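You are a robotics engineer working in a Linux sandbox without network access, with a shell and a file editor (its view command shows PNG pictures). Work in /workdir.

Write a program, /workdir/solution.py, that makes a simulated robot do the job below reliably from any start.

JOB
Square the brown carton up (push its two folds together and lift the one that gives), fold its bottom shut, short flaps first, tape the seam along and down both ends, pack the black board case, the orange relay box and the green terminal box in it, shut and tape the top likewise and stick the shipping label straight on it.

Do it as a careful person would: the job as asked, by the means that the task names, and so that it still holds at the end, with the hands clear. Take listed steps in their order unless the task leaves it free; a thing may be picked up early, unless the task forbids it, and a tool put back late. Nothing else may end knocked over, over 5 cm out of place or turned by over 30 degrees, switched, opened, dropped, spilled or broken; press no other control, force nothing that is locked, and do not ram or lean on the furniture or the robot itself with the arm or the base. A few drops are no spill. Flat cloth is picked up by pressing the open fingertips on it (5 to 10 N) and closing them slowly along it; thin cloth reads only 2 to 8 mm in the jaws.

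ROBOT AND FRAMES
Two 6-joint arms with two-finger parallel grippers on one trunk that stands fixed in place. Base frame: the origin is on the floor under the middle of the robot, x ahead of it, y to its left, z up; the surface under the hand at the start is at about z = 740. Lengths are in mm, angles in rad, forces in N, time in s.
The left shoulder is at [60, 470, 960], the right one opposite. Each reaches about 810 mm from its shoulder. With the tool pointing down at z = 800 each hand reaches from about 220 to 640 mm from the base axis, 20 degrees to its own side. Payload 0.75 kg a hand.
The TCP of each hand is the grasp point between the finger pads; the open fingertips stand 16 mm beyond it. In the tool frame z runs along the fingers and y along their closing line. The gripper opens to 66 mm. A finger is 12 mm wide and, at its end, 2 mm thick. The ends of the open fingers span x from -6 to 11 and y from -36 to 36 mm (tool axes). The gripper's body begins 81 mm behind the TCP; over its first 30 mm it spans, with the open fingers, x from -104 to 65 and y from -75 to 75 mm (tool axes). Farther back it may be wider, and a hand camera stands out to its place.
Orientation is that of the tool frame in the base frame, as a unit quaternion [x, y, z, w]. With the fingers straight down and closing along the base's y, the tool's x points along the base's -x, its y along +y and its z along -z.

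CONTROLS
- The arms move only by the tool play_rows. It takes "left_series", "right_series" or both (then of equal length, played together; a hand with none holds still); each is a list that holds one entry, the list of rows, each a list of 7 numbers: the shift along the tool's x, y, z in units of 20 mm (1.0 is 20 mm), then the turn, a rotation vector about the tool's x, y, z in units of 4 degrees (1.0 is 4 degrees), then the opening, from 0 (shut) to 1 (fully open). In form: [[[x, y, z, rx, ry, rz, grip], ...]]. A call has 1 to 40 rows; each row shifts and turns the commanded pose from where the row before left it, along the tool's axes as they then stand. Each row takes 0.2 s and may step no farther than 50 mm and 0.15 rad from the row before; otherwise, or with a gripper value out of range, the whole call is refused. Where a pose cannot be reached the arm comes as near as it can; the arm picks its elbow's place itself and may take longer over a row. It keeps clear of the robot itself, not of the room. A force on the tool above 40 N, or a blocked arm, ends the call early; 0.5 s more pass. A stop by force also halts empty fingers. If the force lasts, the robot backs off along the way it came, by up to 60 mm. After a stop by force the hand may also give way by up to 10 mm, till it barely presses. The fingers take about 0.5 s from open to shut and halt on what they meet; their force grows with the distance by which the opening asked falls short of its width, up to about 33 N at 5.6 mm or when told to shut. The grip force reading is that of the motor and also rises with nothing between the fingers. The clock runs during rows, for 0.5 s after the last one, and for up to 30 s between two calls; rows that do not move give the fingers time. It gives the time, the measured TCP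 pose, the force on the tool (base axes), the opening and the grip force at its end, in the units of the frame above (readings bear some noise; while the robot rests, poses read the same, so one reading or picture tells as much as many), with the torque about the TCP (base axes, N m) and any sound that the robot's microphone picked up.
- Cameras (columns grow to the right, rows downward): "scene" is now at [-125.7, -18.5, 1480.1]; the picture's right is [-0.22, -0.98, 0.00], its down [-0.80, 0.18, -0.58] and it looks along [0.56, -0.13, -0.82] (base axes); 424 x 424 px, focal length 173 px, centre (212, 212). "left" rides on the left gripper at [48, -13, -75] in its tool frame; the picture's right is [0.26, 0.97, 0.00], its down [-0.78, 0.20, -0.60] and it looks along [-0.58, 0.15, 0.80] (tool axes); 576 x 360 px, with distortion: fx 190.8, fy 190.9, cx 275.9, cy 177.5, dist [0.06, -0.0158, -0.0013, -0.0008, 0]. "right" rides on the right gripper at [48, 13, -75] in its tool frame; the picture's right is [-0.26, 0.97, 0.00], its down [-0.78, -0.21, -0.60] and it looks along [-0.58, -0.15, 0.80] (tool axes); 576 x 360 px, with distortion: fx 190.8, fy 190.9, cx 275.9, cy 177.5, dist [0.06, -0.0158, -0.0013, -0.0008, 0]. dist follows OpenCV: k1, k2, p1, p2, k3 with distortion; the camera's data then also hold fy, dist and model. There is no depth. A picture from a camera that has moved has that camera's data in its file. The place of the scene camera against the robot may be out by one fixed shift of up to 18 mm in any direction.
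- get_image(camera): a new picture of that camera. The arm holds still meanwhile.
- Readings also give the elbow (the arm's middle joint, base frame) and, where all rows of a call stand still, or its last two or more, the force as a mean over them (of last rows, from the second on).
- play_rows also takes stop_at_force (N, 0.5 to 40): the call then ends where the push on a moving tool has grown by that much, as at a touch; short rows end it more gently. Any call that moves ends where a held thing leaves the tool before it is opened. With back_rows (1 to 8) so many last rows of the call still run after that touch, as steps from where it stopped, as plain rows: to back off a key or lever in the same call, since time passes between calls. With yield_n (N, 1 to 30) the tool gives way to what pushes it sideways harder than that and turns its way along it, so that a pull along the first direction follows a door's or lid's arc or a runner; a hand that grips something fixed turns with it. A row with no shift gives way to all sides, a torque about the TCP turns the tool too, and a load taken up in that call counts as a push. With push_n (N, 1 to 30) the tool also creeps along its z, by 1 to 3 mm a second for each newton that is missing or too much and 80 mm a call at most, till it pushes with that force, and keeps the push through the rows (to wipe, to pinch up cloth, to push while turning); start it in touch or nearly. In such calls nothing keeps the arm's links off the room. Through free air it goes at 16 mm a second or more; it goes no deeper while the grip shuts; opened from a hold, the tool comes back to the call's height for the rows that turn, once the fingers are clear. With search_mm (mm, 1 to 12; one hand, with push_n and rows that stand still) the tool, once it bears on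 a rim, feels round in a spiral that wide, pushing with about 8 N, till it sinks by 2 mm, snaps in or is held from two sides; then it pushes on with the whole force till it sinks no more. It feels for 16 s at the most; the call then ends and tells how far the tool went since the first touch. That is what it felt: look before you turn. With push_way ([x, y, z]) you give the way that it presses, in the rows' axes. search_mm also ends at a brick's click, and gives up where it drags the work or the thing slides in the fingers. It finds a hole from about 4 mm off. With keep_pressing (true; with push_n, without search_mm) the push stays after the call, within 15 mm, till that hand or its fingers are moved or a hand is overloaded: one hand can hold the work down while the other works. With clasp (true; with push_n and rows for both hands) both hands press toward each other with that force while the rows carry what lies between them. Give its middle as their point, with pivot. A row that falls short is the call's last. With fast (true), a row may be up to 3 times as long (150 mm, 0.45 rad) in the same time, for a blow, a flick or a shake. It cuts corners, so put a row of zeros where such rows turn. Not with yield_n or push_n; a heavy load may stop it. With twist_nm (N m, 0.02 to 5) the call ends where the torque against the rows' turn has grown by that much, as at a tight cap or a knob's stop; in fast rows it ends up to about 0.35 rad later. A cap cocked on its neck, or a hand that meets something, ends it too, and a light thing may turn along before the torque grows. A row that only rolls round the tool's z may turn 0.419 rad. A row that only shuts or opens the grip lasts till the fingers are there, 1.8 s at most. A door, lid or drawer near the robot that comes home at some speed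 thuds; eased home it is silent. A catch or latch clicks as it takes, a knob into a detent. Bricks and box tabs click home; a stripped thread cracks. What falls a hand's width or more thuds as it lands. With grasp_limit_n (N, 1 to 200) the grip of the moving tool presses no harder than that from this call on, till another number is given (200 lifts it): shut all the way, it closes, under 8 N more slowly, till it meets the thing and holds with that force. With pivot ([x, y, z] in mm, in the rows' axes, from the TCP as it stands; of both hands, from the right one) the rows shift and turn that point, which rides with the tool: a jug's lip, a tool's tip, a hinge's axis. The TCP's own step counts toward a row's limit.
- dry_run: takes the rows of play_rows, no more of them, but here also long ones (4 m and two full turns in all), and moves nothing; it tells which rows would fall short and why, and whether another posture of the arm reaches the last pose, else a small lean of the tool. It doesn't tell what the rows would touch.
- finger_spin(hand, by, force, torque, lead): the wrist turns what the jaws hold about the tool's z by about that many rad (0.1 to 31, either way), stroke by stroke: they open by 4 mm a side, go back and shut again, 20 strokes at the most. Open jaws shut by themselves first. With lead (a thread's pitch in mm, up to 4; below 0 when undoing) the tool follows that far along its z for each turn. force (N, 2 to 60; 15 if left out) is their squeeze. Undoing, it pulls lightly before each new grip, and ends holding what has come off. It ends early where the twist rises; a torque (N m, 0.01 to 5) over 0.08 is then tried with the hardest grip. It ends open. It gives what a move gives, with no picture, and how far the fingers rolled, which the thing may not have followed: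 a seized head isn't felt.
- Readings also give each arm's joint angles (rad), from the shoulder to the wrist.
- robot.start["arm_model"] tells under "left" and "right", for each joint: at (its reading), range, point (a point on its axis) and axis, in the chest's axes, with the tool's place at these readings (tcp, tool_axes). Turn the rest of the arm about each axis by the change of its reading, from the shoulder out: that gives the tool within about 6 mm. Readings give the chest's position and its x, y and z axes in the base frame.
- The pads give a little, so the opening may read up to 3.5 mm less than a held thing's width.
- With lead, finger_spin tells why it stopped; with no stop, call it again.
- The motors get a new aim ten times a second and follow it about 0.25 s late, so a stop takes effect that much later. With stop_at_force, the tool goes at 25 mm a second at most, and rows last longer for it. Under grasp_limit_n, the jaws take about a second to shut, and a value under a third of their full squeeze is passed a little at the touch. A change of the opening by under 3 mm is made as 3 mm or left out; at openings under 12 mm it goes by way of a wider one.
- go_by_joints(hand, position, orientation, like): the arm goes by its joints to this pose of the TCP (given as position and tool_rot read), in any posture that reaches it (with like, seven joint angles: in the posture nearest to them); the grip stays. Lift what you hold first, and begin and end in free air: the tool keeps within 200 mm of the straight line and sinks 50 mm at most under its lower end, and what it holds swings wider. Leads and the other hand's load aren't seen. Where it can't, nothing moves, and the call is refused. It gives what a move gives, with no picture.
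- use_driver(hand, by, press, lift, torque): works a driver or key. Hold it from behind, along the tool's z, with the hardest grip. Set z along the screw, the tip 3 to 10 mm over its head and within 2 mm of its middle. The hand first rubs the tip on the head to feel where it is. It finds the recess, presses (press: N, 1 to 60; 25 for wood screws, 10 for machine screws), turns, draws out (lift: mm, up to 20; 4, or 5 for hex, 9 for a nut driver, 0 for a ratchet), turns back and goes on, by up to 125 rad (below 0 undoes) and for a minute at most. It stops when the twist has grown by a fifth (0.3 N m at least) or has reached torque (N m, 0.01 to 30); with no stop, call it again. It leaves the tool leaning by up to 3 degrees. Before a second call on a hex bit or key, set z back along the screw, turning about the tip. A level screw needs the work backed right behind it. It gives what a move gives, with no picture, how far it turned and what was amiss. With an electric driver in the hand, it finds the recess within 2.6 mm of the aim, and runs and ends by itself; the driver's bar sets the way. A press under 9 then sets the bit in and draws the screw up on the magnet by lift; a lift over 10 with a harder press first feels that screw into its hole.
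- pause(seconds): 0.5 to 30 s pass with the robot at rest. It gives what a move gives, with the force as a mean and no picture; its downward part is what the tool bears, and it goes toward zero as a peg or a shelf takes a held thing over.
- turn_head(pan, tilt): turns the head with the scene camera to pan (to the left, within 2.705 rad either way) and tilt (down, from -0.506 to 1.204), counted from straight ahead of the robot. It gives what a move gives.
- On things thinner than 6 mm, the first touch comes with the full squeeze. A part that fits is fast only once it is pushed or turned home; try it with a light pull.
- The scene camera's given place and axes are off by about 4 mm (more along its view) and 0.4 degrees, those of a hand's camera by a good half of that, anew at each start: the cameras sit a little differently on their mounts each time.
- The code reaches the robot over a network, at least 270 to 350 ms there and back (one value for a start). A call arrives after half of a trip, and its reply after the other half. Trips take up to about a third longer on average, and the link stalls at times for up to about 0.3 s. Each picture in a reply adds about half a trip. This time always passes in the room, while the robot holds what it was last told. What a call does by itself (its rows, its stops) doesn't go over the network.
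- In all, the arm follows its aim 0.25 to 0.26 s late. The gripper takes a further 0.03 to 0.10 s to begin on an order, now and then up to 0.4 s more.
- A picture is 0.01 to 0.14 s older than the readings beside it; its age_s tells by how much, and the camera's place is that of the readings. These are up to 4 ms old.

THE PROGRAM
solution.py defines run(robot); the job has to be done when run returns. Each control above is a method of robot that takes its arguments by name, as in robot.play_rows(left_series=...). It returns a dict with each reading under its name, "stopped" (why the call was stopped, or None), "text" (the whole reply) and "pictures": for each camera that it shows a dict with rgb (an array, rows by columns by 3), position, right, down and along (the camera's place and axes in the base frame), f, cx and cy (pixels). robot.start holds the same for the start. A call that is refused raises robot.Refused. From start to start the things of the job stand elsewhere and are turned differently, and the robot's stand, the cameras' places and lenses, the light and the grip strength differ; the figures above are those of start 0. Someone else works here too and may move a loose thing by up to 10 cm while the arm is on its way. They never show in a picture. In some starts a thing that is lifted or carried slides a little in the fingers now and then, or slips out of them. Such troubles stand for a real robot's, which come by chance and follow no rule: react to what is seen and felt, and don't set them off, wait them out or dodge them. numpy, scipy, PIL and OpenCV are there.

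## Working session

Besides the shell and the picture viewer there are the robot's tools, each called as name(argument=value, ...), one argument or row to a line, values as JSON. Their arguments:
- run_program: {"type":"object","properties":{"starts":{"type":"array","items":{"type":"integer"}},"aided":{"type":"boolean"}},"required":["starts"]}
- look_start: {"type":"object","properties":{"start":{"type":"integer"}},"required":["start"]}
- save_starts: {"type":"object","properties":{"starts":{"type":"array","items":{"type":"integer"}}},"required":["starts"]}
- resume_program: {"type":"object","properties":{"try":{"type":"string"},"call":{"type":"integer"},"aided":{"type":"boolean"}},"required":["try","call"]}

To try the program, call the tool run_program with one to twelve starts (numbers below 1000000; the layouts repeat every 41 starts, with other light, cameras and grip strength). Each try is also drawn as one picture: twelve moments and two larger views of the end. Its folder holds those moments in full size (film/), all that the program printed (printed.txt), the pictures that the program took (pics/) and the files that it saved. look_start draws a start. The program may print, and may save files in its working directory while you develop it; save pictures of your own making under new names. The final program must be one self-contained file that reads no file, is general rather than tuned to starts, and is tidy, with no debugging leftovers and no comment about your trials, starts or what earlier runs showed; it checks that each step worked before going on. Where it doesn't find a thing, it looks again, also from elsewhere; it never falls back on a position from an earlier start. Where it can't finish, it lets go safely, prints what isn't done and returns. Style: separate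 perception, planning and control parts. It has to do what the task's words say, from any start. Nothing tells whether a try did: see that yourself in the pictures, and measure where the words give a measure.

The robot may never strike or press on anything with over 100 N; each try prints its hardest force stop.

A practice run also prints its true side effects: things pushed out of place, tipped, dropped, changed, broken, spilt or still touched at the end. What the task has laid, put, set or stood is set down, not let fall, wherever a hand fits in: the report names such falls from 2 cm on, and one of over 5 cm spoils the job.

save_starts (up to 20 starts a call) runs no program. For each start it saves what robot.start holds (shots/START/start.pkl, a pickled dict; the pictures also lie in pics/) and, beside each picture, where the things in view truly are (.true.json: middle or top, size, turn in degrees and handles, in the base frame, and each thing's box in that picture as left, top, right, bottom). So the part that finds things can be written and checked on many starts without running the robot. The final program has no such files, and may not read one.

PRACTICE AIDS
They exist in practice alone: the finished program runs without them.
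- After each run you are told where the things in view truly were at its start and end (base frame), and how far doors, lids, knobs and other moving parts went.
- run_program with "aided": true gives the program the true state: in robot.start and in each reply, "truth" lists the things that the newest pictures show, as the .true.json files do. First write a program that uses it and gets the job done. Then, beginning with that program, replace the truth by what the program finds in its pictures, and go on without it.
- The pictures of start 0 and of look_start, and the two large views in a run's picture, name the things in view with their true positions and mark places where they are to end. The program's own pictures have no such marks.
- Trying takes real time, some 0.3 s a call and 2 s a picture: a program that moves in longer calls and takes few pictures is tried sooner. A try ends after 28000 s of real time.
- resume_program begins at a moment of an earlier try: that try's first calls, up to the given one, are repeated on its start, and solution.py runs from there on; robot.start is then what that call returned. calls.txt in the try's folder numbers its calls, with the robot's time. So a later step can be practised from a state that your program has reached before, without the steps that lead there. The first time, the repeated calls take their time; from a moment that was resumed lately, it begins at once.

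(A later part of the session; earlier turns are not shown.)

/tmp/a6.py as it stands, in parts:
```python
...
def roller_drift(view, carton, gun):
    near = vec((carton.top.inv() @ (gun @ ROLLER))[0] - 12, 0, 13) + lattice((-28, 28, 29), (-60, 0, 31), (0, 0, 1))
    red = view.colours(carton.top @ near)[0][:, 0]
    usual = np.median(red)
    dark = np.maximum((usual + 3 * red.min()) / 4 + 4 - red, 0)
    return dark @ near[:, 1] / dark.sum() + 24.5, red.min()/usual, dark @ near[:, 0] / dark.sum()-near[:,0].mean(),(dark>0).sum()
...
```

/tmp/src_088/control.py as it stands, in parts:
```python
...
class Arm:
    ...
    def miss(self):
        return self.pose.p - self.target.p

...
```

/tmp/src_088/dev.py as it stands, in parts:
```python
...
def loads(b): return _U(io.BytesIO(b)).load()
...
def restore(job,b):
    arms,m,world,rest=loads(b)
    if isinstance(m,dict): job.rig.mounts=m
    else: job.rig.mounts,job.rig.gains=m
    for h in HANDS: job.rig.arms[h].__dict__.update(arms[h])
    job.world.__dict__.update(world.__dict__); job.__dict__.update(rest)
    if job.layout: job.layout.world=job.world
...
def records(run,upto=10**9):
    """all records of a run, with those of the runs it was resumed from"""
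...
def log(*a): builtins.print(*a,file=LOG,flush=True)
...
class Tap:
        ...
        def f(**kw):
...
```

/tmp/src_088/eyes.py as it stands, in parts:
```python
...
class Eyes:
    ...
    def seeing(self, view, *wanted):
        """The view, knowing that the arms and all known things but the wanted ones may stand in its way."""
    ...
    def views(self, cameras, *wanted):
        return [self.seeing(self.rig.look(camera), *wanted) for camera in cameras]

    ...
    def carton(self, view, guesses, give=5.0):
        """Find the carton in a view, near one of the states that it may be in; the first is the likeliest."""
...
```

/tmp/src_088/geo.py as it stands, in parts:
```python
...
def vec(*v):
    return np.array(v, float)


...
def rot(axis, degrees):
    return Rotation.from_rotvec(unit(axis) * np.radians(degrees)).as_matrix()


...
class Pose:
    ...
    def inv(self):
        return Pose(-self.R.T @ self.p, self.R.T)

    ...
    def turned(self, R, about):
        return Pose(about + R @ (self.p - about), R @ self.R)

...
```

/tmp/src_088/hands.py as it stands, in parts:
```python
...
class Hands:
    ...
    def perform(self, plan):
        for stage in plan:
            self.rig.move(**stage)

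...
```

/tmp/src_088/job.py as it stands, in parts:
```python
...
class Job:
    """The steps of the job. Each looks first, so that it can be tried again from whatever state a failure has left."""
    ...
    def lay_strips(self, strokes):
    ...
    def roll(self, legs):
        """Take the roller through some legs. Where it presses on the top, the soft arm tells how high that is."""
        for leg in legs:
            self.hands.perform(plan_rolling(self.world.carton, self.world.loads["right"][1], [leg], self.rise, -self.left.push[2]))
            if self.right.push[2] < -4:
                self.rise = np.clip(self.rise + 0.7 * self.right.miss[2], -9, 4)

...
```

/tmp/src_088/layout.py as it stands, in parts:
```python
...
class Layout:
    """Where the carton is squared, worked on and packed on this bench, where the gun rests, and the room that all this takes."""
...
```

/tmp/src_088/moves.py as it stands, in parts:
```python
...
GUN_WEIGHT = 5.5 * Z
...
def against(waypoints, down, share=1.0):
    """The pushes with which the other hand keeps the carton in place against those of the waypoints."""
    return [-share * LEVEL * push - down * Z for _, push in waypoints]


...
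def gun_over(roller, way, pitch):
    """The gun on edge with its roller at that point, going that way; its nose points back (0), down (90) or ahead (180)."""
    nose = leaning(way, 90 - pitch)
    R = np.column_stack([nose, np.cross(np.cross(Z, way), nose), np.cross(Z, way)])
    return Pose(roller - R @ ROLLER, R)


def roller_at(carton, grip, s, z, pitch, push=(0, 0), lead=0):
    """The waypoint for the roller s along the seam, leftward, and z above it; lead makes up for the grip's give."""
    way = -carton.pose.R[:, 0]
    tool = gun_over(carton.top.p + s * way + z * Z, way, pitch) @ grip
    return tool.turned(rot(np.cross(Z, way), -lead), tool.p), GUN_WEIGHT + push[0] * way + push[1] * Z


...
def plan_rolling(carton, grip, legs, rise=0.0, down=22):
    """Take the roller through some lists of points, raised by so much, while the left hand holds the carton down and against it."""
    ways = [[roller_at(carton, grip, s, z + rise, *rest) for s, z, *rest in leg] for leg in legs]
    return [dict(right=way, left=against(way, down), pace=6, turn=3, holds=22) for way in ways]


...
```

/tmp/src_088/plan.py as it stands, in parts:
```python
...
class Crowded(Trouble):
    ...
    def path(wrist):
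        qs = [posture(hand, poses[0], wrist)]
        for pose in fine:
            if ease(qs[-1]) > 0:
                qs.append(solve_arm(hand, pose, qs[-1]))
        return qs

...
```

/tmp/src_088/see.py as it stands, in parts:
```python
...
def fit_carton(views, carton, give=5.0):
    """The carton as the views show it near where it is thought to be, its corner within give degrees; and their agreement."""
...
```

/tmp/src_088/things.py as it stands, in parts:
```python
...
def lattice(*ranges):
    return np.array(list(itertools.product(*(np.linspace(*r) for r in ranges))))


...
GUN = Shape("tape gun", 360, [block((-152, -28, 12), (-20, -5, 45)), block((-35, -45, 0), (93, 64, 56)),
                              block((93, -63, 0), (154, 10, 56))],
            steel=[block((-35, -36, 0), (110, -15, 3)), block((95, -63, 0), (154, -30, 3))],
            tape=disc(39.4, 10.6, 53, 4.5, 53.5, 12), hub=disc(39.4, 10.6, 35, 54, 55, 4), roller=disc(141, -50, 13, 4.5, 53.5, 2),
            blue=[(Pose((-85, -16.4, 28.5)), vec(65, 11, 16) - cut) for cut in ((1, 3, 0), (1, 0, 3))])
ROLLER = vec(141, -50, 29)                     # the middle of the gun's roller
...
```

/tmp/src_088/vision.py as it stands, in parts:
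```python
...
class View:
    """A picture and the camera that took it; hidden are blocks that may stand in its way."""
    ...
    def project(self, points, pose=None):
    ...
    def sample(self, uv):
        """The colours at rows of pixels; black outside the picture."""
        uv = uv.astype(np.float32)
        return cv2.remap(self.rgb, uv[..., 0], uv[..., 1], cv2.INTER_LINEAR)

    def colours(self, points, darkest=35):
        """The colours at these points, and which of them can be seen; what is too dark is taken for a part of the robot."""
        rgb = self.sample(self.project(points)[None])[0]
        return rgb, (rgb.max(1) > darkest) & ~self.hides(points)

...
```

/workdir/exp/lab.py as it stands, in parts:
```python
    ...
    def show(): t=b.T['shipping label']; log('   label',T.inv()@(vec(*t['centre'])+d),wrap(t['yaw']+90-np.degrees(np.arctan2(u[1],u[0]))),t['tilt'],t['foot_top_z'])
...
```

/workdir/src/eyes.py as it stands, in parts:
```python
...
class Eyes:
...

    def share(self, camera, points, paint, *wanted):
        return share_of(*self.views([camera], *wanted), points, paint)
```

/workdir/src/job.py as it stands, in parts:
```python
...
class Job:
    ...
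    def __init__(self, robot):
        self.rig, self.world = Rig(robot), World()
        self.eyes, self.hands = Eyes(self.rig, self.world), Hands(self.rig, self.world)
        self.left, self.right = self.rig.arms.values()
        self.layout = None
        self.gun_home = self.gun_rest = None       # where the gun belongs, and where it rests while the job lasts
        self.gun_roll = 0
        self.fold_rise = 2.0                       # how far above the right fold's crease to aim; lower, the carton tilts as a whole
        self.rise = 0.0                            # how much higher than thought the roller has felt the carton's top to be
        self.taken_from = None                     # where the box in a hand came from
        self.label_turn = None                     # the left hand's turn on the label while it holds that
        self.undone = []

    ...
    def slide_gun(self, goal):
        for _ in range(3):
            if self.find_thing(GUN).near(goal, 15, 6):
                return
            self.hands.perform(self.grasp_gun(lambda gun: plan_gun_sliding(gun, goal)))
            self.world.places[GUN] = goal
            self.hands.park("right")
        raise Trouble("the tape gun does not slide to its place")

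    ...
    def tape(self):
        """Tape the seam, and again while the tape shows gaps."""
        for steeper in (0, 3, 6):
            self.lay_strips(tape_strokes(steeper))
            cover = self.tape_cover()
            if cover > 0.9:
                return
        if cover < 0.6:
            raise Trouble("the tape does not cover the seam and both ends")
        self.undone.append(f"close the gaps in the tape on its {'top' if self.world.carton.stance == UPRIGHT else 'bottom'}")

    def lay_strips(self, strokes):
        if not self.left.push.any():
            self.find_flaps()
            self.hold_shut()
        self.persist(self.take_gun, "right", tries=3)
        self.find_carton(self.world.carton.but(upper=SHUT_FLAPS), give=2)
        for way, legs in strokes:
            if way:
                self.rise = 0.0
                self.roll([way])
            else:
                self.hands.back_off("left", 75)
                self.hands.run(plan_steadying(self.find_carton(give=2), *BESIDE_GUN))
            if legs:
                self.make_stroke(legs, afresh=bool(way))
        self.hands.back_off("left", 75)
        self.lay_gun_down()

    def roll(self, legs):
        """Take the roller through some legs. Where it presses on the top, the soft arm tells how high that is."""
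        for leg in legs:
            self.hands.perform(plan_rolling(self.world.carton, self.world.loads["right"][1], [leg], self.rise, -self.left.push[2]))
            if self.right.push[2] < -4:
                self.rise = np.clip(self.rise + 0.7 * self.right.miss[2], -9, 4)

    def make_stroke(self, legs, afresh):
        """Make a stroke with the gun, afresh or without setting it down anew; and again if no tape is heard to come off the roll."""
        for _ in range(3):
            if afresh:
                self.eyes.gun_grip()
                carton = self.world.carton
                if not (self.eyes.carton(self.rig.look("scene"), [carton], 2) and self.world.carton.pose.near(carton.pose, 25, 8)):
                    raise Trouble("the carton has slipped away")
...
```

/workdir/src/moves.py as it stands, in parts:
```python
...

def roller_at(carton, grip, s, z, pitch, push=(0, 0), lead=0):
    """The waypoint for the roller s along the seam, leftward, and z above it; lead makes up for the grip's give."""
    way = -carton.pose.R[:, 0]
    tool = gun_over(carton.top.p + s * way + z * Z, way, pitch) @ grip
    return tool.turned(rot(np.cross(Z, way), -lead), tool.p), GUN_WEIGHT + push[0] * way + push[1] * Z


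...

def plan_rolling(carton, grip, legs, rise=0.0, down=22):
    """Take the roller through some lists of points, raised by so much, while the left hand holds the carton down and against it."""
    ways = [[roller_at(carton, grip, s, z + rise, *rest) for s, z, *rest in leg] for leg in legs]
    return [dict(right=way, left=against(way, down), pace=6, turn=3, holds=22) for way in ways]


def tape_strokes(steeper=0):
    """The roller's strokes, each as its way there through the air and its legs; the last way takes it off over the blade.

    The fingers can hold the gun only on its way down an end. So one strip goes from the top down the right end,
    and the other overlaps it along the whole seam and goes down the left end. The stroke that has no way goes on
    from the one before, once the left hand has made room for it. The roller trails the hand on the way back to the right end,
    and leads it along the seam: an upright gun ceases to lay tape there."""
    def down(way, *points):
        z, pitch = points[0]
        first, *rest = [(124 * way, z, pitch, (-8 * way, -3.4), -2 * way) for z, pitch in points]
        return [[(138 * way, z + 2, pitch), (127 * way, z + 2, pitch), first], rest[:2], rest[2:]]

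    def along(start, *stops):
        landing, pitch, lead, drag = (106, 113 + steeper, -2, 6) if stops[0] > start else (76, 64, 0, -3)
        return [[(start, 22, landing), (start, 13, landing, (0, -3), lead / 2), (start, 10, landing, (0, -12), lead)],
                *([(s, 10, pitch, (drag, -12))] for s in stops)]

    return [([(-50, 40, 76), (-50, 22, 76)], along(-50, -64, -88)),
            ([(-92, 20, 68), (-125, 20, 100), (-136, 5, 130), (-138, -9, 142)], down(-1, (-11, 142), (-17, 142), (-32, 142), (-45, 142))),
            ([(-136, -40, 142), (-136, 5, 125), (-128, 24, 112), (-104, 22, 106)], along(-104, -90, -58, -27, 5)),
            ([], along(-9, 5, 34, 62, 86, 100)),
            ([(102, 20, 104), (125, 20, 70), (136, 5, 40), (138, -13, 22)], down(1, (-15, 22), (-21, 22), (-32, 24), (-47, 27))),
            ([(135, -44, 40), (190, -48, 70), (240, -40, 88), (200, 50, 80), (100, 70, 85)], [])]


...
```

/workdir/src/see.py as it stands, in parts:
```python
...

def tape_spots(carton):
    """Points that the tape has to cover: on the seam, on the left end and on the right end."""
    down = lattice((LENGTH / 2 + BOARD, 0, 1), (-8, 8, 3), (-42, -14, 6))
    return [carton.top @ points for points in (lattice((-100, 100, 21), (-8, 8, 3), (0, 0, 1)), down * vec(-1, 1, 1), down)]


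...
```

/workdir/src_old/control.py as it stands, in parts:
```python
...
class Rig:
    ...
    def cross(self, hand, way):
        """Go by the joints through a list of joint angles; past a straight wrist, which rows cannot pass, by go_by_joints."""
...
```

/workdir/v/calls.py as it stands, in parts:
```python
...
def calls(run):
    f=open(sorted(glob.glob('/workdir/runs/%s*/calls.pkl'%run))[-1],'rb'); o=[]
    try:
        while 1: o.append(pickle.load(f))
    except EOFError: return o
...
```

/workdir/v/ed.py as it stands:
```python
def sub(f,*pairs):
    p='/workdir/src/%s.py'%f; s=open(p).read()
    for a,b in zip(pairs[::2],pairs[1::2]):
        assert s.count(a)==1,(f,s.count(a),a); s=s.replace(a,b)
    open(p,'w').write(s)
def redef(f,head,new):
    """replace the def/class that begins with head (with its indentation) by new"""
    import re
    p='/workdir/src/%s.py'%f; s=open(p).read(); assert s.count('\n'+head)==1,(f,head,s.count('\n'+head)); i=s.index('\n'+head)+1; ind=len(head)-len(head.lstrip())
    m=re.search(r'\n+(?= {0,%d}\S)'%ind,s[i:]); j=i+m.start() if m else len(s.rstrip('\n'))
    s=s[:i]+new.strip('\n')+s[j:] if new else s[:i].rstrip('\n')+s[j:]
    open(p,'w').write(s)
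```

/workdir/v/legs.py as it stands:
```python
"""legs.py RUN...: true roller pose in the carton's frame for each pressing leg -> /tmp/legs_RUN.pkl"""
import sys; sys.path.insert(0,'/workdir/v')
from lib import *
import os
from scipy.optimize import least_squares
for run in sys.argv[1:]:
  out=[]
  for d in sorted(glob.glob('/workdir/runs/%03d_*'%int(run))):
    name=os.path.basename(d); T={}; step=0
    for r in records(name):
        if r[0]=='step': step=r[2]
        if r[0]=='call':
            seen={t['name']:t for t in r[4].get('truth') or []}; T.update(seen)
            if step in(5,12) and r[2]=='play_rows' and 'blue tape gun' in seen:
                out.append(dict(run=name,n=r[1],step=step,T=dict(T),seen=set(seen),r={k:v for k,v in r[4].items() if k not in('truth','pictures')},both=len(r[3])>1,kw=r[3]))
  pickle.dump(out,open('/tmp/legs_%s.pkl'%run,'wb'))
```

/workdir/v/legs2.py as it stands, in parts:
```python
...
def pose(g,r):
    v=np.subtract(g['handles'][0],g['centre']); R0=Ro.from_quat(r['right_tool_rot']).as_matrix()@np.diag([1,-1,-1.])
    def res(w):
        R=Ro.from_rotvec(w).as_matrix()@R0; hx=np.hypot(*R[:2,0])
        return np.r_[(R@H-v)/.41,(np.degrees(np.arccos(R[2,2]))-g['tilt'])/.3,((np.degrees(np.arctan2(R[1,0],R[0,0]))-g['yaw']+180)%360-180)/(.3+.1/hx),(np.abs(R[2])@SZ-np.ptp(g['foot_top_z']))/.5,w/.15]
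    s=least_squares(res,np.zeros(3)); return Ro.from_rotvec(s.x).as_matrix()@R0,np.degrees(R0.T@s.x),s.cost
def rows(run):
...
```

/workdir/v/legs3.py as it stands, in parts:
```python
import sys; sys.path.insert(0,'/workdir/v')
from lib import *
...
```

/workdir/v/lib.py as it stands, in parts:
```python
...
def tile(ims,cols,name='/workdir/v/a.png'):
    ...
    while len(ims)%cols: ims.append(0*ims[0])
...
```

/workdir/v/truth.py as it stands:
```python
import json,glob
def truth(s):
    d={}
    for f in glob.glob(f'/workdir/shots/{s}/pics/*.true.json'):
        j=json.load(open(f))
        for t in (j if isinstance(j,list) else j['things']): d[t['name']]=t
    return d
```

```bash
cd /workdir && cat v/ed.py && cat > /tmp/e1.py <<'E'
import sys; sys.path.insert(0,'/workdir/v')
from ed import *
redef('moves','def roller_at(','''def roller_at(carton, grip, s, z, pitch, push=(0, 0), lead=0, swerve=0):
    """The waypoint for the roller s along the seam, leftward, and z above it.

    The gun gives in the fingers: lead makes up for that along the seam, and swerve steers the roller toward the back."""
    way = rot(Z, swerve * (90 - pitch) / 70) @ -carton.pose.R[:, 0]
    tool = gun_over(carton.top @ vec(-s, swerve, z), way, pitch) @ grip
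    return tool.turned(rot(np.cross(Z, way), -lead), tool.p), GUN_WEIGHT + push[0] * way + push[1] * Z
''')
redef('moves','def plan_rolling(','''def plan_rolling(carton, grip, legs, rise=0.0, swerve=0.0, down=22):
    """Take the roller through some lists of points, raised by so much, while the left hand holds the carton down and against it."""
    ways = [[roller_at(carton, grip, s, z + rise, *rest, swerve=swerve) for s, z, *rest in leg] for leg in legs]
    return [dict(right=way, left=against(way, down), pace=6, turn=3, holds=22) for way in ways]
''')
sub('moves','def tape_strokes(steeper=0):','def tape_strokes():',
 ''' once the left hand has made room for it. The roller trails the hand on the way back to the right end,
    and leads it along the seam: an upright gun ceases to lay tape there."""''',''' once the left hand has made room for it."""''','113 + steeper','113')
sub('see','def tape_spots(carton):','''def roller_drift(view, carton, roller):
    """How far to the back of the seam the gun's roller is, by its dark front end near that point; NaN if that does not show."""
    spots = lattice((-16, 40, 29), (-60, 0, 31), (13, 13, 1))
    spots[:, 0] = (carton.top.inv() @ roller)[0] - spots[:, 0]
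    rgb, seen = view.colours(carton.top @ spots, 0)
    red, usual = rgb[:, 0], np.median(rgb[:, 0])
    dark = np.maximum((usual + 3 * red.min()) / 4 + 4 - red, 0)
    plain = red.min() < 0.62 * usual and np.count_nonzero(dark) < 70 and seen[red.argmin()]
    return np.average(spots[:, 1], weights=dark) + 29 if plain else np.nan


def tape_spots(carton):''')
sub('eyes','    def share(self','''    def drift(self):
        """How far to the back of the seam the roller is."""
        gun = self.rig.arms["right"].pose @ self.world.loads["right"][1].inv()
        return roller_drift(*self.views(["scene"], GUN, Carton), self.world.carton, gun @ ROLLER)

    def share(self''')
sub('job','''        for steeper in (0, 3, 6):
            self.lay_strips(tape_strokes(steeper))
''','''        for _ in range(3):
            self.lay_strips()
''','def lay_strips(self, strokes):','def lay_strips(self):','for way, legs in strokes:','for way, legs in tape_strokes():',
'''                self.rise = 0.0
                self.roll([way])''','''                self.rise = self.swerve = 0.0
                self.roll([way])''',
'''        self.taken_from = None ''','''        self.swerve = 0.0                          # how far to the back the roller has to be steered to stay on the seam
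        self.taken_from = None ''')
redef('job','    def roll(self','''    def roll(self, legs):
        """Take the roller through some legs. Where it presses on the top, the soft arm tells how high that is."""
        for leg in legs:
            grip = self.world.loads["right"][1]
            self.hands.perform(plan_rolling(self.world.carton, grip, [leg], self.rise, self.swerve, -self.left.push[2]))
            if self.right.push[2] < -4:
                self.rise = np.clip(self.rise + 0.7 * self.right.miss[2], -9, 4)
                self.steer()

    def steer(self):
        """The roller tends to run off toward the front, and lays no tape beside the seam; so aim a little to the back of that."""
        drift = self.eyes.drift()
        self.swerve = max(self.swerve, 5) if np.isnan(drift) else np.clip(self.swerve + 0.6 * (3 - drift), -8, 20)
''')
E
python3 /tmp/e1.py
cat > /tmp/x3.py <<'E'

Layout.caution=0.0
_ts=tape_strokes
def tape_strokes():
    t=_ts()
    if not N[0]:
        t[2][0][2:]=[(-128,24,110),(-104,22,98)]; t[2][1][0][0]=(-104,22,98)
    N[0]+=1
    return t
N=[0]
_st=Job.steer
def steer(self):
    if not self.rig.robot.old: _st(self); log('! swerve %.1f rise %.1f'%(self.swerve,self.rise))
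Job.steer=steer
E
./mk 79_19 5 264 exp=/tmp/x3.py stop=6
```

```text
def sub(f,*pairs):
    p='/workdir/src/%s.py'%f; s=open(p).read()
    for a,b in zip(pairs[::2],pairs[1::2]):
        assert s.count(a)==1,(f,s.count(a),a); s=s.replace(a,b)
    open(p,'w').write(s)
def redef(f,head,new):
    """replace the def/class that begins with head (with its indentation) by new"""
    import re
    p='/workdir/src/%s.py'%f; s=open(p).read(); assert s.count('\n'+head)==1,(f,head,s.count('\n'+head)); i=s.index('\n'+head)+1; ind=len(head)-len(head.lstrip())
    m=re.search(r'\n+(?= {0,%d}\S)'%ind,s[i:]); j=i+m.start() if m else len(s.rstrip('\n'))
    s=s[:i]+new.strip('\n')+s[j:] if new else s[:i].rstrip('\n')+s[j:]
    open(p,'w').write(s)
resume 079_start19 call 264
13:00:25 2884 lines
```

resume_program(
  try="079_start19",
  call=264,
  aided=true,
)

```text
start 19: the program ran to its end; ended at 793 s after 54 calls; force stops 0; side effects: none; picture: runs/089_start19/film.png
truly, at the start (base frame, mm): black board case middle [364.0, 158.0, 753.0], turned -99.0 degrees; brown carton inside top [472.0, -198.0, 818.0], turned -94.0 degrees; orange relay box middle [331.0, -16.0, 757.0], turned -43.0 degrees; green terminal box middle [493.0, -19.0, 755.0], turned 78.0 degrees; shipping label middle [533.0, 107.0, 815.0], turned -62.0 degrees; brown carton back bottom flap middle [418.0, -345.0, 751.0], turned to 0.0 degrees (shut 90.0, open 0.0); brown carton back wall middle [504.0, -351.0, 751.0], turned to 178.0 degrees (shut 90.0, open 0.0); brown carton front bottom flap middle [427.0, -195.0, 742.0], turned to 0.0 degrees (shut 90.0, open 0.0); brown carton left bottom flap middle [434.0, -161.0, 748.0], turned to 0.0 degrees (shut 90.0, open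 0.0); brown carton back top flap middle [590.0, -356.0, 751.0], turned to 0.0 degrees (shut 90.0, open 0.0); brown carton left wall middle [516.0, -166.0, 748.0], turned to 2.0 degrees (shut 90.0, open 0.0); brown carton front top flap middle [600.0, -207.0, 742.0], turned to 0.0 degrees (shut 90.0, open 0.0); brown carton left top flap middle [598.0, -171.0, 748.0], turned to 0.0 degrees (shut 90.0, open 0.0); blue tape gun middle [476.0, -628.0, 769.0], turned 13.0 degrees; label feeder middle [556.0, 120.0, 777.0], turned -62.0 degrees; carton leaflet middle [760.0, -196.0, 873.0], turned -93.0 degrees
truly, at the end (base frame, mm): brown carton middle [310.0, -199.0, 864.0], turned -65.0 degrees; black board case middle [364.0, 158.0, 753.0], turned -99.0 degrees; brown carton inside top [379.0, -167.0, 906.0], turned -65.0 degrees; orange relay box middle [417.0, 70.0, 757.0], turned -149.0 degrees; green terminal box middle [309.0, -412.0, 755.0], turned 91.0 degrees; shipping label middle [533.0, 107.0, 815.0], turned -62.0 degrees; brown carton right wall middle [427.0, -271.0, 864.0], turned to 87.8 degrees (shut 90.0, open 0.0); brown carton left bottom flap middle [349.0, -103.0, 908.0], turned to 90.0 degrees (shut 90.0, open 0.0); brown carton left wall middle [334.0, -68.0, 864.0], turned to 87.8 degrees (shut 90.0, open 0.0); brown carton right bottom flap middle [413.0, -236.0, 908.0], turned to 90.0 degrees (shut 90.0, open 0.0); brown carton right top flap middle [427.0, -272.0, 782.0], turned to 0.1 degrees (shut 90.0, open 0.0); brown carton front bottom flap middle [344.0, -183.0, 912.0], turned to 90.1 degrees (shut 90.0, open 0.0); brown carton left top flap middle [334.0, -68.0, 782.0], turned to 0.0 degrees (shut 90.0, open 0.0); brown carton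 back bottom flap middle [417.0, -156.0, 912.0], turned to 90.3 degrees (shut 90.0, open 0.0); brown carton back wall middle [452.0, -140.0, 864.0], turned to 92.2 degrees (shut 90.0, open 0.0); brown carton front top flap middle [310.0, -199.0, 778.0], turned to 1.4 degrees (shut 90.0, open 0.0)
truly, parts that move: brown carton back bottom flap turns from 90 (shut) to 0 (open) degrees: 0 at the start, 0 to 90.3 on the way, 90.3 at the end; brown carton back wall turns from 90 (shut) to 0 (open) degrees: 178 at the start, 92.2 to 178 on the way, 92.2 at the end; brown carton front bottom flap turns from 90 (shut) to 0 (open) degrees: 0 at the start, 0 to 90.3 on the way, 90.1 at the end; brown carton left bottom flap turns from 90 (shut) to 0 (open) degrees: 0 at the start, 0 to 90 on the way, 90 at the end; brown carton back top flap turns from 90 (shut) to 0 (open) degrees: 0 at the start, -0.5 to 1 on the way, 0.1 at the end; brown carton left wall turns from 90 (shut) to 0 (open) degrees: 2 at the start, 2 to 87.8 on the way, 87.8 at the end; brown carton front top flap turns from 90 (shut) to 0 (open) degrees: 0 at the start, -4.8 to 2 on the way, 1.4 at the end; brown carton left top flap turns from 90 (shut) to 0 (open) degrees: 0 at the start, 0 to 0 on the way, 0 at the end
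```

```bash
cd /workdir; grep -E "drift|swerve|share|^!|^@" runs/089_start19/log.txt | tail -50 | cut -c1-140; python3 v/legs.py 89; python3 v/legs2.py 89 19@5
```

```text
@5 tape its bottom (#206, 0 s, cpu 0)
!#241 L(348 -134 929) e(-8 -4 -2)1 F(-2 2 24) R(410 -201 1127) e(1 2 2)0 F(-0 2 11) g19.5 heard: rip 
!#242 L(347 -135 929) e(-8 -5 -1)1 F(-2 0 27) R(402 -181 1117) e(4 -3 -2)2 F(-2 -5 4) g19.5 heard: rip 
!#243 L(347 -135 929) e(-8 -5 -1)1 F(1 -5 26) R(412 -203 1117) e(4 -3 -0)2 F(3 8 4) g19.5 heard: rip 
!#252 L(348 -134 930) e(-7 -4 -0)1 F(-6 8 23) R(522 -447 994) e(-1 -1 -5)2 F(7 -8 -5) g19.5 heard: rip 
!#253 L(349 -134 930) e(-7 -4 -1)1 F(-6 8 24) R(521 -446 973) e(-2 0 -4)3 F(4 -7 2) g19.8 heard: rip 
!#265 L(348 -134 930) e(-8 -4 -1)1 F(-1 -2 23) R(479 -351 1102) e(3 -5 -3)4 F(2 -2 8) g19.2 heard: snap, rip 
*266 drift  -1.77 
! swerve 2.9 rise -1.9
!#267 L(349 -134 930) e(-6 -4 -1)1 F(-7 11 23) R(483 -354 1091) e(3 -2 -0)1 F(6 -5 8) g19.2 heard: rip 
*268 drift  -1.54 
! swerve 5.6 rise -2.2
!#269 L(349 -134 930) e(-6 -4 -1)1 F(-2 3 25) R(468 -324 1091) e(1 -1 -0)1 F(9 -4 3) g19.2 FT=-3 heard: rip 
*270 drift  -2.48 
! swerve 8.9 rise -2.2
!#271 L(349 -134 930) e(-6 -4 -1)1 F(-6 6 24) R(455 -295 1091) e(-0 -0 0)1 F(7 -3 5) g19.2 heard: rip 
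*272 drift  -0.16 
! swerve 10.8 rise -2.1
!#273 L(350 -134 930) e(-6 -4 -1)0 F(-5 7 23) R(446 -268 1092) e(3 -3 2)1 F(2 -9 7) g19.2 |carton (319 -207 864) y-65 t90 heard: rip 
*274 drift  3.45 
! swerve 10.5 rise -1.1
!#281 L(406 -87 928) e(-0 -4 -0)1 F(3 -2 25) R(431 -235 1091) e(4 -4 -1)1 F(0 -12 5) g19.2 |carton (317 -197 864) y-65 t90 FT=-5 heard: rip 
*282 drift  2.64 
! swerve 10.7 rise -1.7
!#283 L(405 -87 927) e(-1 -4 -1)1 F(1 -1 26) R(420 -210 1093) e(5 -5 1)1 F(2 -12 7) g19.2 heard: rip 
*284 drift  3.92 
! swerve 10.2 rise -0.7
!#285 L(405 -88 927) e(-1 -4 -1)1 F(1 -1 27) R(410 -188 1092) e(5 -4 -0)1 F(2 -11 5) g19.2 heard: rip 
*286 drift  3.4 
! swerve 9.9 rise -0.8
!#287 L(405 -88 928) e(-1 -5 -1)1 F(-1 -0 26) R(405 -176 1092) e(5 -5 -0)1 F(2 -10 6) g19.2 heard: rip 
*288 drift  3.46 
! swerve 9.7 rise -1.0
!#298 L(410 -84 928) e(3 -1 -1)1 F(5 -5 27) R(274 103 1008) e(6 -1 4)2 F(-2 18 -6) g20.0 heard: rip 
!#300 L(411 -83 927) e(4 -0 -1)1 F(4 -4 28) R(278 94 989) e(5 -1 2)2 F(-2 17 -5) g20.0 heard: rip 
!#301 L(410 -84 928) e(4 -1 -0)1 F(-5 4 26) R(312 13 1165) e(-46 102 -20)6 F(0 14 -4) g19.5 heard: snap 
*310 share scene tape 1.0 
*313 share left tape 1.0 
*318 share right tape 1.0 
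@6 turn it over (#318, 792 s, cpu 9)
! exit 
@end (#318, 792 s, cpu 9)
19 #241 s -48 lat -4.4 z 15.3 pitch  76 tilt 88.1 yaw -4.5 F(  2   1  11) 90.3 90.3 slip( -5  -1  -5) rip
19 #242 s -75 lat -5.3 z 14.9 pitch  62 tilt 87.1 yaw -1.9 F( -3  -4   4) 90.3 90.3 slip( -4  -1  -5) rip
19 #243 s -96 lat -5.2 z 14.7 pitch  63 tilt 87.0 yaw -2.7 F(  6   6   4) 90.3 90.3 slip( -5  -1  -5) rip
19 #255 s-110 lat  3.2 z 18.9 pitch 102 tilt 91.8 yaw -4.5 F( -5  11  -6) 90.3 90.3 slip(  1   4  -4) 
19 #256 s-104 lat  1.3 z 18.7 pitch  99 tilt 92.0 yaw -6.6 F( -3  11  -5) 90.3 90.3 slip( -2   4  -4) 
19 #261 s -97 lat -3.1 z 17.6 pitch 101 tilt 90.0 yaw -4.1 F( -2   3 -12) 90.3 90.3 slip( -1   3  -4) 
19 #265 s -97 lat -1.0 z 14.6 pitch 111 tilt 90.1 yaw -2.1 F( -3   1   8) 90.3 90.3 slip(  1   4  -5) snap, rip
19 #267 s -84 lat -3.1 z 15.5 pitch 117 tilt 89.2 yaw -2.4 F( -7   3   8) 90.3 90.3 slip(  1   3  -5) rip
19 #269 s -52 lat -5.1 z 15.6 pitch 116 tilt 89.1 yaw -2.5 F( -8   6   3) 90.3 90.3 slip(  0   3  -5) rip
19 #271 s -19 lat -3.5 z 15.1 pitch 116 tilt 88.8 yaw -1.1 F( -5   5   5) 90.3 90.3 slip(  1   1  -5) rip
19 #273 s   8 lat -3.5 z 15.9 pitch 116 tilt 89.1 yaw -1.9 F( -9  -2   7) 90.3 90.3 slip( -2  -0  -5) rip
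19 #281 s  35 lat -6.1 z 15.5 pitch 116 tilt 88.8 yaw -1.1 F(-11  -5   5) 90.3 90.3 slip( -2  -1  -5) rip
19 #283 s  60 lat -4.2 z 14.7 pitch 115 tilt 88.9 yaw -0.1 F(-12  -4   7) 90.3 90.3 slip( -1  -1  -4) rip
19 #285 s  85 lat -4.3 z 14.7 pitch 115 tilt 89.0 yaw -1.1 F(-11  -3   5) 90.2 90.3 slip( -2  -1  -4) rip
19 #287 s  97 lat -5.1 z 14.7 pitch 116 tilt 89.0 yaw -1.1 F(-10  -3   6) 90.2 90.3 slip( -2  -1  -4) rip
```

```bash
cd /workdir && ./lg 88_23 315 365 2>/dev/null | grep -v "auto pic" | cut -c1-200; sed -n 354,398p src/moves.py; sed -n '/def turn_over/,/def open_wide/p' src/job.py
```

```text
13:04:17
== 088_start23
#315 scene
*315 thing black(423 192 1) err(6 3 0) s0.94 f0.26
#316 scene
*316 thing orange(305 147 33) err(8 4 1) s0.88 f0.89
#317 scene
*317 thing green(442 67 -2) err(6 3 -1) s0.93 f0.46
#318 L(485 512 1216) e(1 -0 0)0
#319 J L(475 511 1369) e(-9 -1 153)45
#320 L(313 -12 876) e(1 -0 1)0
#321 R(442 -305 875) e(1 -0 1)0
#322 scene
*322 carton bu (377 -158 -66) a87 (90 90 90 90) err(9 4 0 0) a88 f0.93
#323 L(312 -11 874) e(-1 1 -1)0 R(441 -304 875) e(-0 1 -0)0
#324 L(318 -25 855) e(-1 -0 5)1 R(436 -291 850) e(1 -0 0)0 |orange (300 139 757) y-146 t0
#325 L(319 -28 857) e(-0 -3 7)2 |orange (302 136 757) y-146 t0
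#326 L(319 -28 856) e(0 -3 6)1
#327 L(320 -29 856) e(1 -3 7)1
!#328 L(326 -37 855) e(0 2 5)1 F(-1 0 2) R(433 -280 851) e(3 -2 1)1 F(-5 -1 2) |orange (306 129 757) y-146 t0 stopped in row 5 (left hand): the force on the tool passed its limit a
! at play:1901 < move:1924 < perform:2099 < turn_over:2579
! Trouble: a move ended early: stopped in row 5 (left hand): the force on the tool passed its limit at 40 N (the readings are from after the stop); the commanded pose is now the measured one
#332 R(456 -332 871) e(0 1 6)1
#333 L(301 18 861) e(4 4 -7)4 |orange (303 133 757) y-150 t0
#334 R(319 -497 1272) e(-5 -0 5)1
#335 J R(313 -497 1265) e(-11 -0 -2)2
#336 L(470 522 1369) e(-3 11 -2)1
#337 J L(482 514 1220) e(8 2 -152)45
#338 L(324 497 1267) e(-0 1 -1)0
@6 turn it over (#338, 831 s, cpu 36)
#339 scene
*339 carton bu (377 -159 -66) a87 (90 90 90 90) f0.95
#340 scene
*340 share scene lit tape 1.0
#341 scene
*341 thing tape(460 -637 -7) s0.93 f0.95
#342 scene
*342 thing black(423 192 1) err(6 3 0) s0.94 f0.26
#343 scene
*343 thing orange(311 137 31) err(8 4 1) s0.88 f0.86
#344 scene
*344 thing green(442 67 0) err(6 3 1) s0.93 f0.47
#345 L(484 514 1217) e(-0 2 1)0
#346 J L(474 511 1370) e(-10 -2 154)45
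#347 L(314 -12 876) e(1 -0 1)1
#348 R(443 -306 875) e(-0 -1 0)0
#349 scene
*349 carton bu (377 -159 -66) a87 (90 90 90 90) err(9 3 0 -0) a88 f0.93
#350 L(312 -12 874) e(-0 1 -1)0 R(443 -306 874) e(-0 -0 -0)0
#351 L(319 -28 855) e(-0 -2 5)1 R(438 -293 849) e(1 -1 -0)0 |orange (306 130 757) y-149 t0
#352 L(318 -28 856) e(-1 -2 6)1
#353 L(319 -29 856) e(-0 -2 6)1
#354 L(319 -29 856) e(-0 -2 6)1
#355 L(326 -38 854) e(1 2 4)1 R(434 -280 850) e(3 -3 1)1 |orange (312 120 757) y-149 t0
!#356 L(325 -39 854) e(0 1 4)1 F(-1 1 0) R(434 -280 851) e(3 -2 1)1 F(-2 -1 -1) |carton (299 -193 864) y-65 t90 stopped in row 4 (left hand): the force on the tool passed its limit a
! at play:1901 < move:1924 < perform:2099 < turn_over:2579
! Trouble: a move ended early: stopped in row 4 (left hand): the force on the tool passed its limit at 40 N (the readings are from after the stop); the commanded pose is now the measured one
#360 R(459 -332 872) e(2 2 7)1
#361 L(301 16 860) e(4 4 -7)3 |orange (311 122 757) y-152 t0
#362 R(317 -497 1272) e(-7 -1 4)1
#363 J R(313 -497 1264) e(-11 -1 -3)2
#364 L(472 521 1369) e(-1 9 -3)1
#365 J L(483 515 1216) e(10 3 -155)46

def turning_pose(carton, goal, share, lift):
    """The carton on its way over: the axes that it has when upright."""
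    tilt, level = np.pi * share, resting(*carton.place).toward(resting(*goal.place), min(1, 2.5 * share))
    height = (BOTTOM_UP if share < 0.5 else UPRIGHT) * abs(np.cos(tilt)) + (WIDTH / 2 + BOARD) * np.sin(tilt)
    return level @ Pose((lift + height) * Z, rot(X, 180 * (1 + share)))


def clasping(stage, carrying):
    """Both hands close in on the carton's ends, lift it, go through the stages that carry it, set it down and leave.

    stage makes a stage from shares of the way, the lift, the hands' push and their gap to the carton."""
    return ([stage([0], 25, 0, 30), stage([0], 0, 0, 15, settle=1.5), stage([0], 0, 0, pace=6), stage([0], 0), stage([0], 15, pace=6)]
            + [stage(shares, 15, pace=10, turn=3) for shares in carrying]
            + [stage([1], 1, pace=4), stage([1], 1, 0), stage([1], 25, 0, 30, pace=8), stage([1], 90, 0, 40)])


def plan_turning(carton, goal):
    """Clasp the carton and turn it over."""
    def stage(shares, lift, push=10, gap=0, **manner):
        for hand in HANDS:
            manner[hand] = []
            for share in shares:
                hold = turning_pose(carton, goal, share, lift) @ Pose(12 * Z, rot(X, 20 * (hand == "left")))
                inward, tilt = -SENSE[hand] * hold.R[:, 0], np.radians(14 * (2 * share - 1))
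                R = axes(np.cos(tilt) * inward - np.sin(tilt) * hold.R[:, 2], x=-hold.R[:, 2])
                manner[hand].append((fingertips(hold.p - (LENGTH / 2 + BOARD + gap) * inward, R, inward), OPEN, push * inward))
        return manner

    return clasping(stage, np.linspace(0.05, 1, 20).reshape(4, 5))


def plan_carrying(carton, goal):
    """Clasp the shut carton from above and carry it to the goal. The fingers' narrow sides would slip, so their backs bear on it."""
    def stage(shares, lift, push=10, gap=0, **manner):
        for hand, side in zip(HANDS, (LEFT, RIGHT)):
            manner[hand] = []
            for held in (carton.but(place=carton.place + share * (goal.place - carton.place)) for share in shares):
                wall = held.wall(side)
                inward, R = wall.R[:, 2], axes(leaning(-wall.R[:, 2], 32), x=-held.pose.R[:, 1])
                manner[hand].append((fingertips(wall @ vec(0, 12 + lift, -BOARD / 2 - gap), R, inward), 0, push * inward))
        return manner

    return clasping(stage, [np.linspace(0.2, 1, 5)])

    def turn_over(self):
        if self.find_stance() == BOTTOM_UP:
            self.carry_for(self.layout.turning_merits)
            self.make_room(turning_sweep(self.world.carton))
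            self.hands.perform(self.aim_at_carton(lambda carton: plan_turning(carton, turned_over(carton))))
            self.world.carton = turned_over(self.world.carton)
            if self.find_stance() == BOTTOM_UP:
                raise Trouble("the carton has not turned over")

    def find_stance(self):
        """Which way up the carton with the taped bottom stands. Its outline is the same either way, but the tape tells."""
        self.hands.park(*HANDS)
        bottom_up = self.find_carton().but(stance=BOTTOM_UP, upper=SHUT_FLAPS)
        taped = self.eyes.share("scene", tape_spots(bottom_up)[0], "lit tape", Carton)
        if taped > 0.5:
            self.world.carton = bottom_up
        elif taped < 0.2 and self.world.carton.stance == BOTTOM_UP:
            self.world.carton = bottom_up.but(stance=UPRIGHT, upper=OPEN_FLAPS)
        return self.world.carton.stance

    def open_wide(self):
```

```bash
cd /workdir && cat v/lib.py | head -40; cat > /tmp/a7.py <<'E'
import sys; sys.path.insert(0,'/workdir/v')
from lib import *
import legs2,os
run=sys.argv[1]; truth={(w['run'],w['n']):w for w in legs2.rows(run)}; ims=[];A=[]
for d in sorted(glob.glob('/workdir/runs/%03d_*'%int(run))):
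  name=os.path.basename(d); calls={}
  for r in records(name):
    if r[0]=='start': start=r[2]
    if r[0]=='call' and r[2]=='get_image': calls={r[1]:r[4]}
    if r[0]=='eye' and r[2]=='drift':
        job=Job(types.SimpleNamespace(start=start)); restore(job,r[5]); c=job.world.carton
        v=job.eyes.seeing(View(calls[r[1]]['pictures']['scene'],job.rig.mounts['scene'],None,job.rig.gains['scene']),Carton)
        t0=time.time(); f,a=fit_carton([v],c,2); t0=time.time()-t0
        v=job.eyes.seeing(v,GUN,Carton); roller=job.right.pose@job.world.loads['right'][1].inv()@ROLLER
        w=truth.get((name,r[1]-1),{}); print(name,r[1],'true %.1f old %.1f fresh %.1f'%(w.get('lat',np.nan),roller_drift(v,c,roller),roller_drift(v,f,roller)),(c.top.inv()@f.top).p.round(1),'%.2f %.1fs'%(a,t0))
        x0=(f.top.inv()@roller)[0]
        X_,Y_=np.meshgrid(np.arange(-70,70,.5),np.arange(-100,100,.5)[::-1]); P=np.stack([x0+X_,Y_,np.full_like(X_,13)],-1)
        im=v.sample(v.project(P@f.top.R.T+f.top.p)).clip(0,255).astype(np.uint8).copy(); cv2.line(im,(0,200),(280,200),(0,255,0),1)
        if w: cv2.circle(im,(140,int(200-2*(w['lat']-29))),3,(255,0,0),1)
        ims.append(im)
tile(ims[:12],5)
E
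python3 /tmp/a7.py 89
```

```text
import sys; sys.path.insert(0,'/workdir/v')
from truth import truth
import pickle,glob,time,types
for _f in open('/workdir/src/ORDER').read().split()+['dev']: exec(compile(open('/workdir/src/%s.py'%_f).read(),_f,'exec'))
def save(im,n='/workdir/v/a.png'): cv2.imwrite(n,im[:,:,::-1])
def start(s): return pickle.load(open(f'/workdir/shots/{s}/start.pkl','rb'))
def overlay(v,painted,k=1.5,reach=4,spacing=6.):
    k=k*(3 if v.camera=='scene' else 1); im=cv2.resize(v.rgb.clip(0,255).astype(np.uint8),None,fx=k,fy=k,interpolation=cv2.INTER_CUBIC); px=lambda u:tuple(int(round(x)) for x in (u+.5)*k-.5)
    pts=[]
    for paint in painted:
        o=Outline(painted,paint,v.pose.p,v.hidden,spacing)
        if not len(o.points): continue
        pts.append(o.points)
        for u in v.project(o.points[(o.points-v.pose.p)@v.pose.R[:,2]>10]): cv2.circle(im,px(u),1,(255,0,0),-1)
        if len(PAINTS[paint])>1:
            uv,_,f,_=find_edges(v,v.pose,o,reach)
            for u in uv[f]: cv2.circle(im,px(u),1,(0,255,0),-1)
    if v.camera=='scene':
        k0=k/3; W,H=int(576*k0),int(360*k0); c=px(v.project(np.vstack(pts).mean(0))) if pts else (W,H); x=int(np.clip(c[0]-W//2,0,im.shape[1]-W)); y=int(np.clip(c[1]-H//2,0,im.shape[0]-H)); im=im[y:y+H,x:x+W]
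    return np.ascontiguousarray(im)
def tile(ims,cols,name='/workdir/v/a.png'):
    H=min(i.shape[0] for i in ims); W=min(i.shape[1] for i in ims); ims=[i[:H,:W] for i in ims]
    while len(ims)%cols: ims.append(0*ims[0])
    save(np.vstack([np.hstack(ims[i:i+cols]) for i in range(0,len(ims),cols)]),name)
def looks(run,names=None,calls=None):
    """for each recorded look: (n, name, job as it was before, args, kwargs, truth); the job's robot replays the pictures"""
    pics={}
    for r in records(run):
        if r[0]=='start': start0=r[2]
        if r[0]=='call' and r[2]=='get_image': pics[r[1]]=r[2:]; pics.pop(r[1]-45,None)
        if r[0]=='eye' and (names is None or r[2] in names) and (calls is None or r[1] in calls):
            _,n,name,n0,args,before,after,view=r; a,k=loads(args); tap=Tap(None,start0,pics,n0-view); job=Job(tap); restore(job,before)
            if view: a[0]=job.rig.look(a[0])
            job.after=loads(after)[2]
            yield n,name,job,a,k,{t['name']:t for t in (pics[n][2].get('truth') or [])} if n in pics else {}
__all__=[k for k in list(globals()) if not k.startswith('__')]
089_start19 266 true -1.0 old -1.8 fresh -1.8 [-0.2  0.1  0. ] 0.78 0.1s
089_start19 268 true -3.1 old -1.5 fresh -1.7 [-0.   0.2  0. ] 0.79 0.1s
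089_start19 270 true -5.1 old -2.5 fresh -2.7 [0.  0.2 0. ] 0.82 0.1s
089_start19 272 true -3.5 old -0.2 fresh -0.6 [-0.2  0.4  0. ] 0.92 0.1s
089_start19 274 true -3.5 old 3.4 fresh 2.8 [-0.3  0.5  0. ] 0.96 0.1s
089_start19 282 true -6.1 old 2.6 fresh 1.1 [-1.3  2.   0. ] 0.95 0.1s
089_start19 284 true -4.2 old 3.9 fresh 3.2 [-1.7  1.6  0. ] 0.96 0.1s
089_start19 286 true -4.3 old 3.4 fresh 3.1 [-1.7  1.5  0. ] 0.96 0.1s
089_start19 288 true -5.1 old 3.5 fresh 3.1 [-2.4  1.5  0. ] 0.96 0.1s
```

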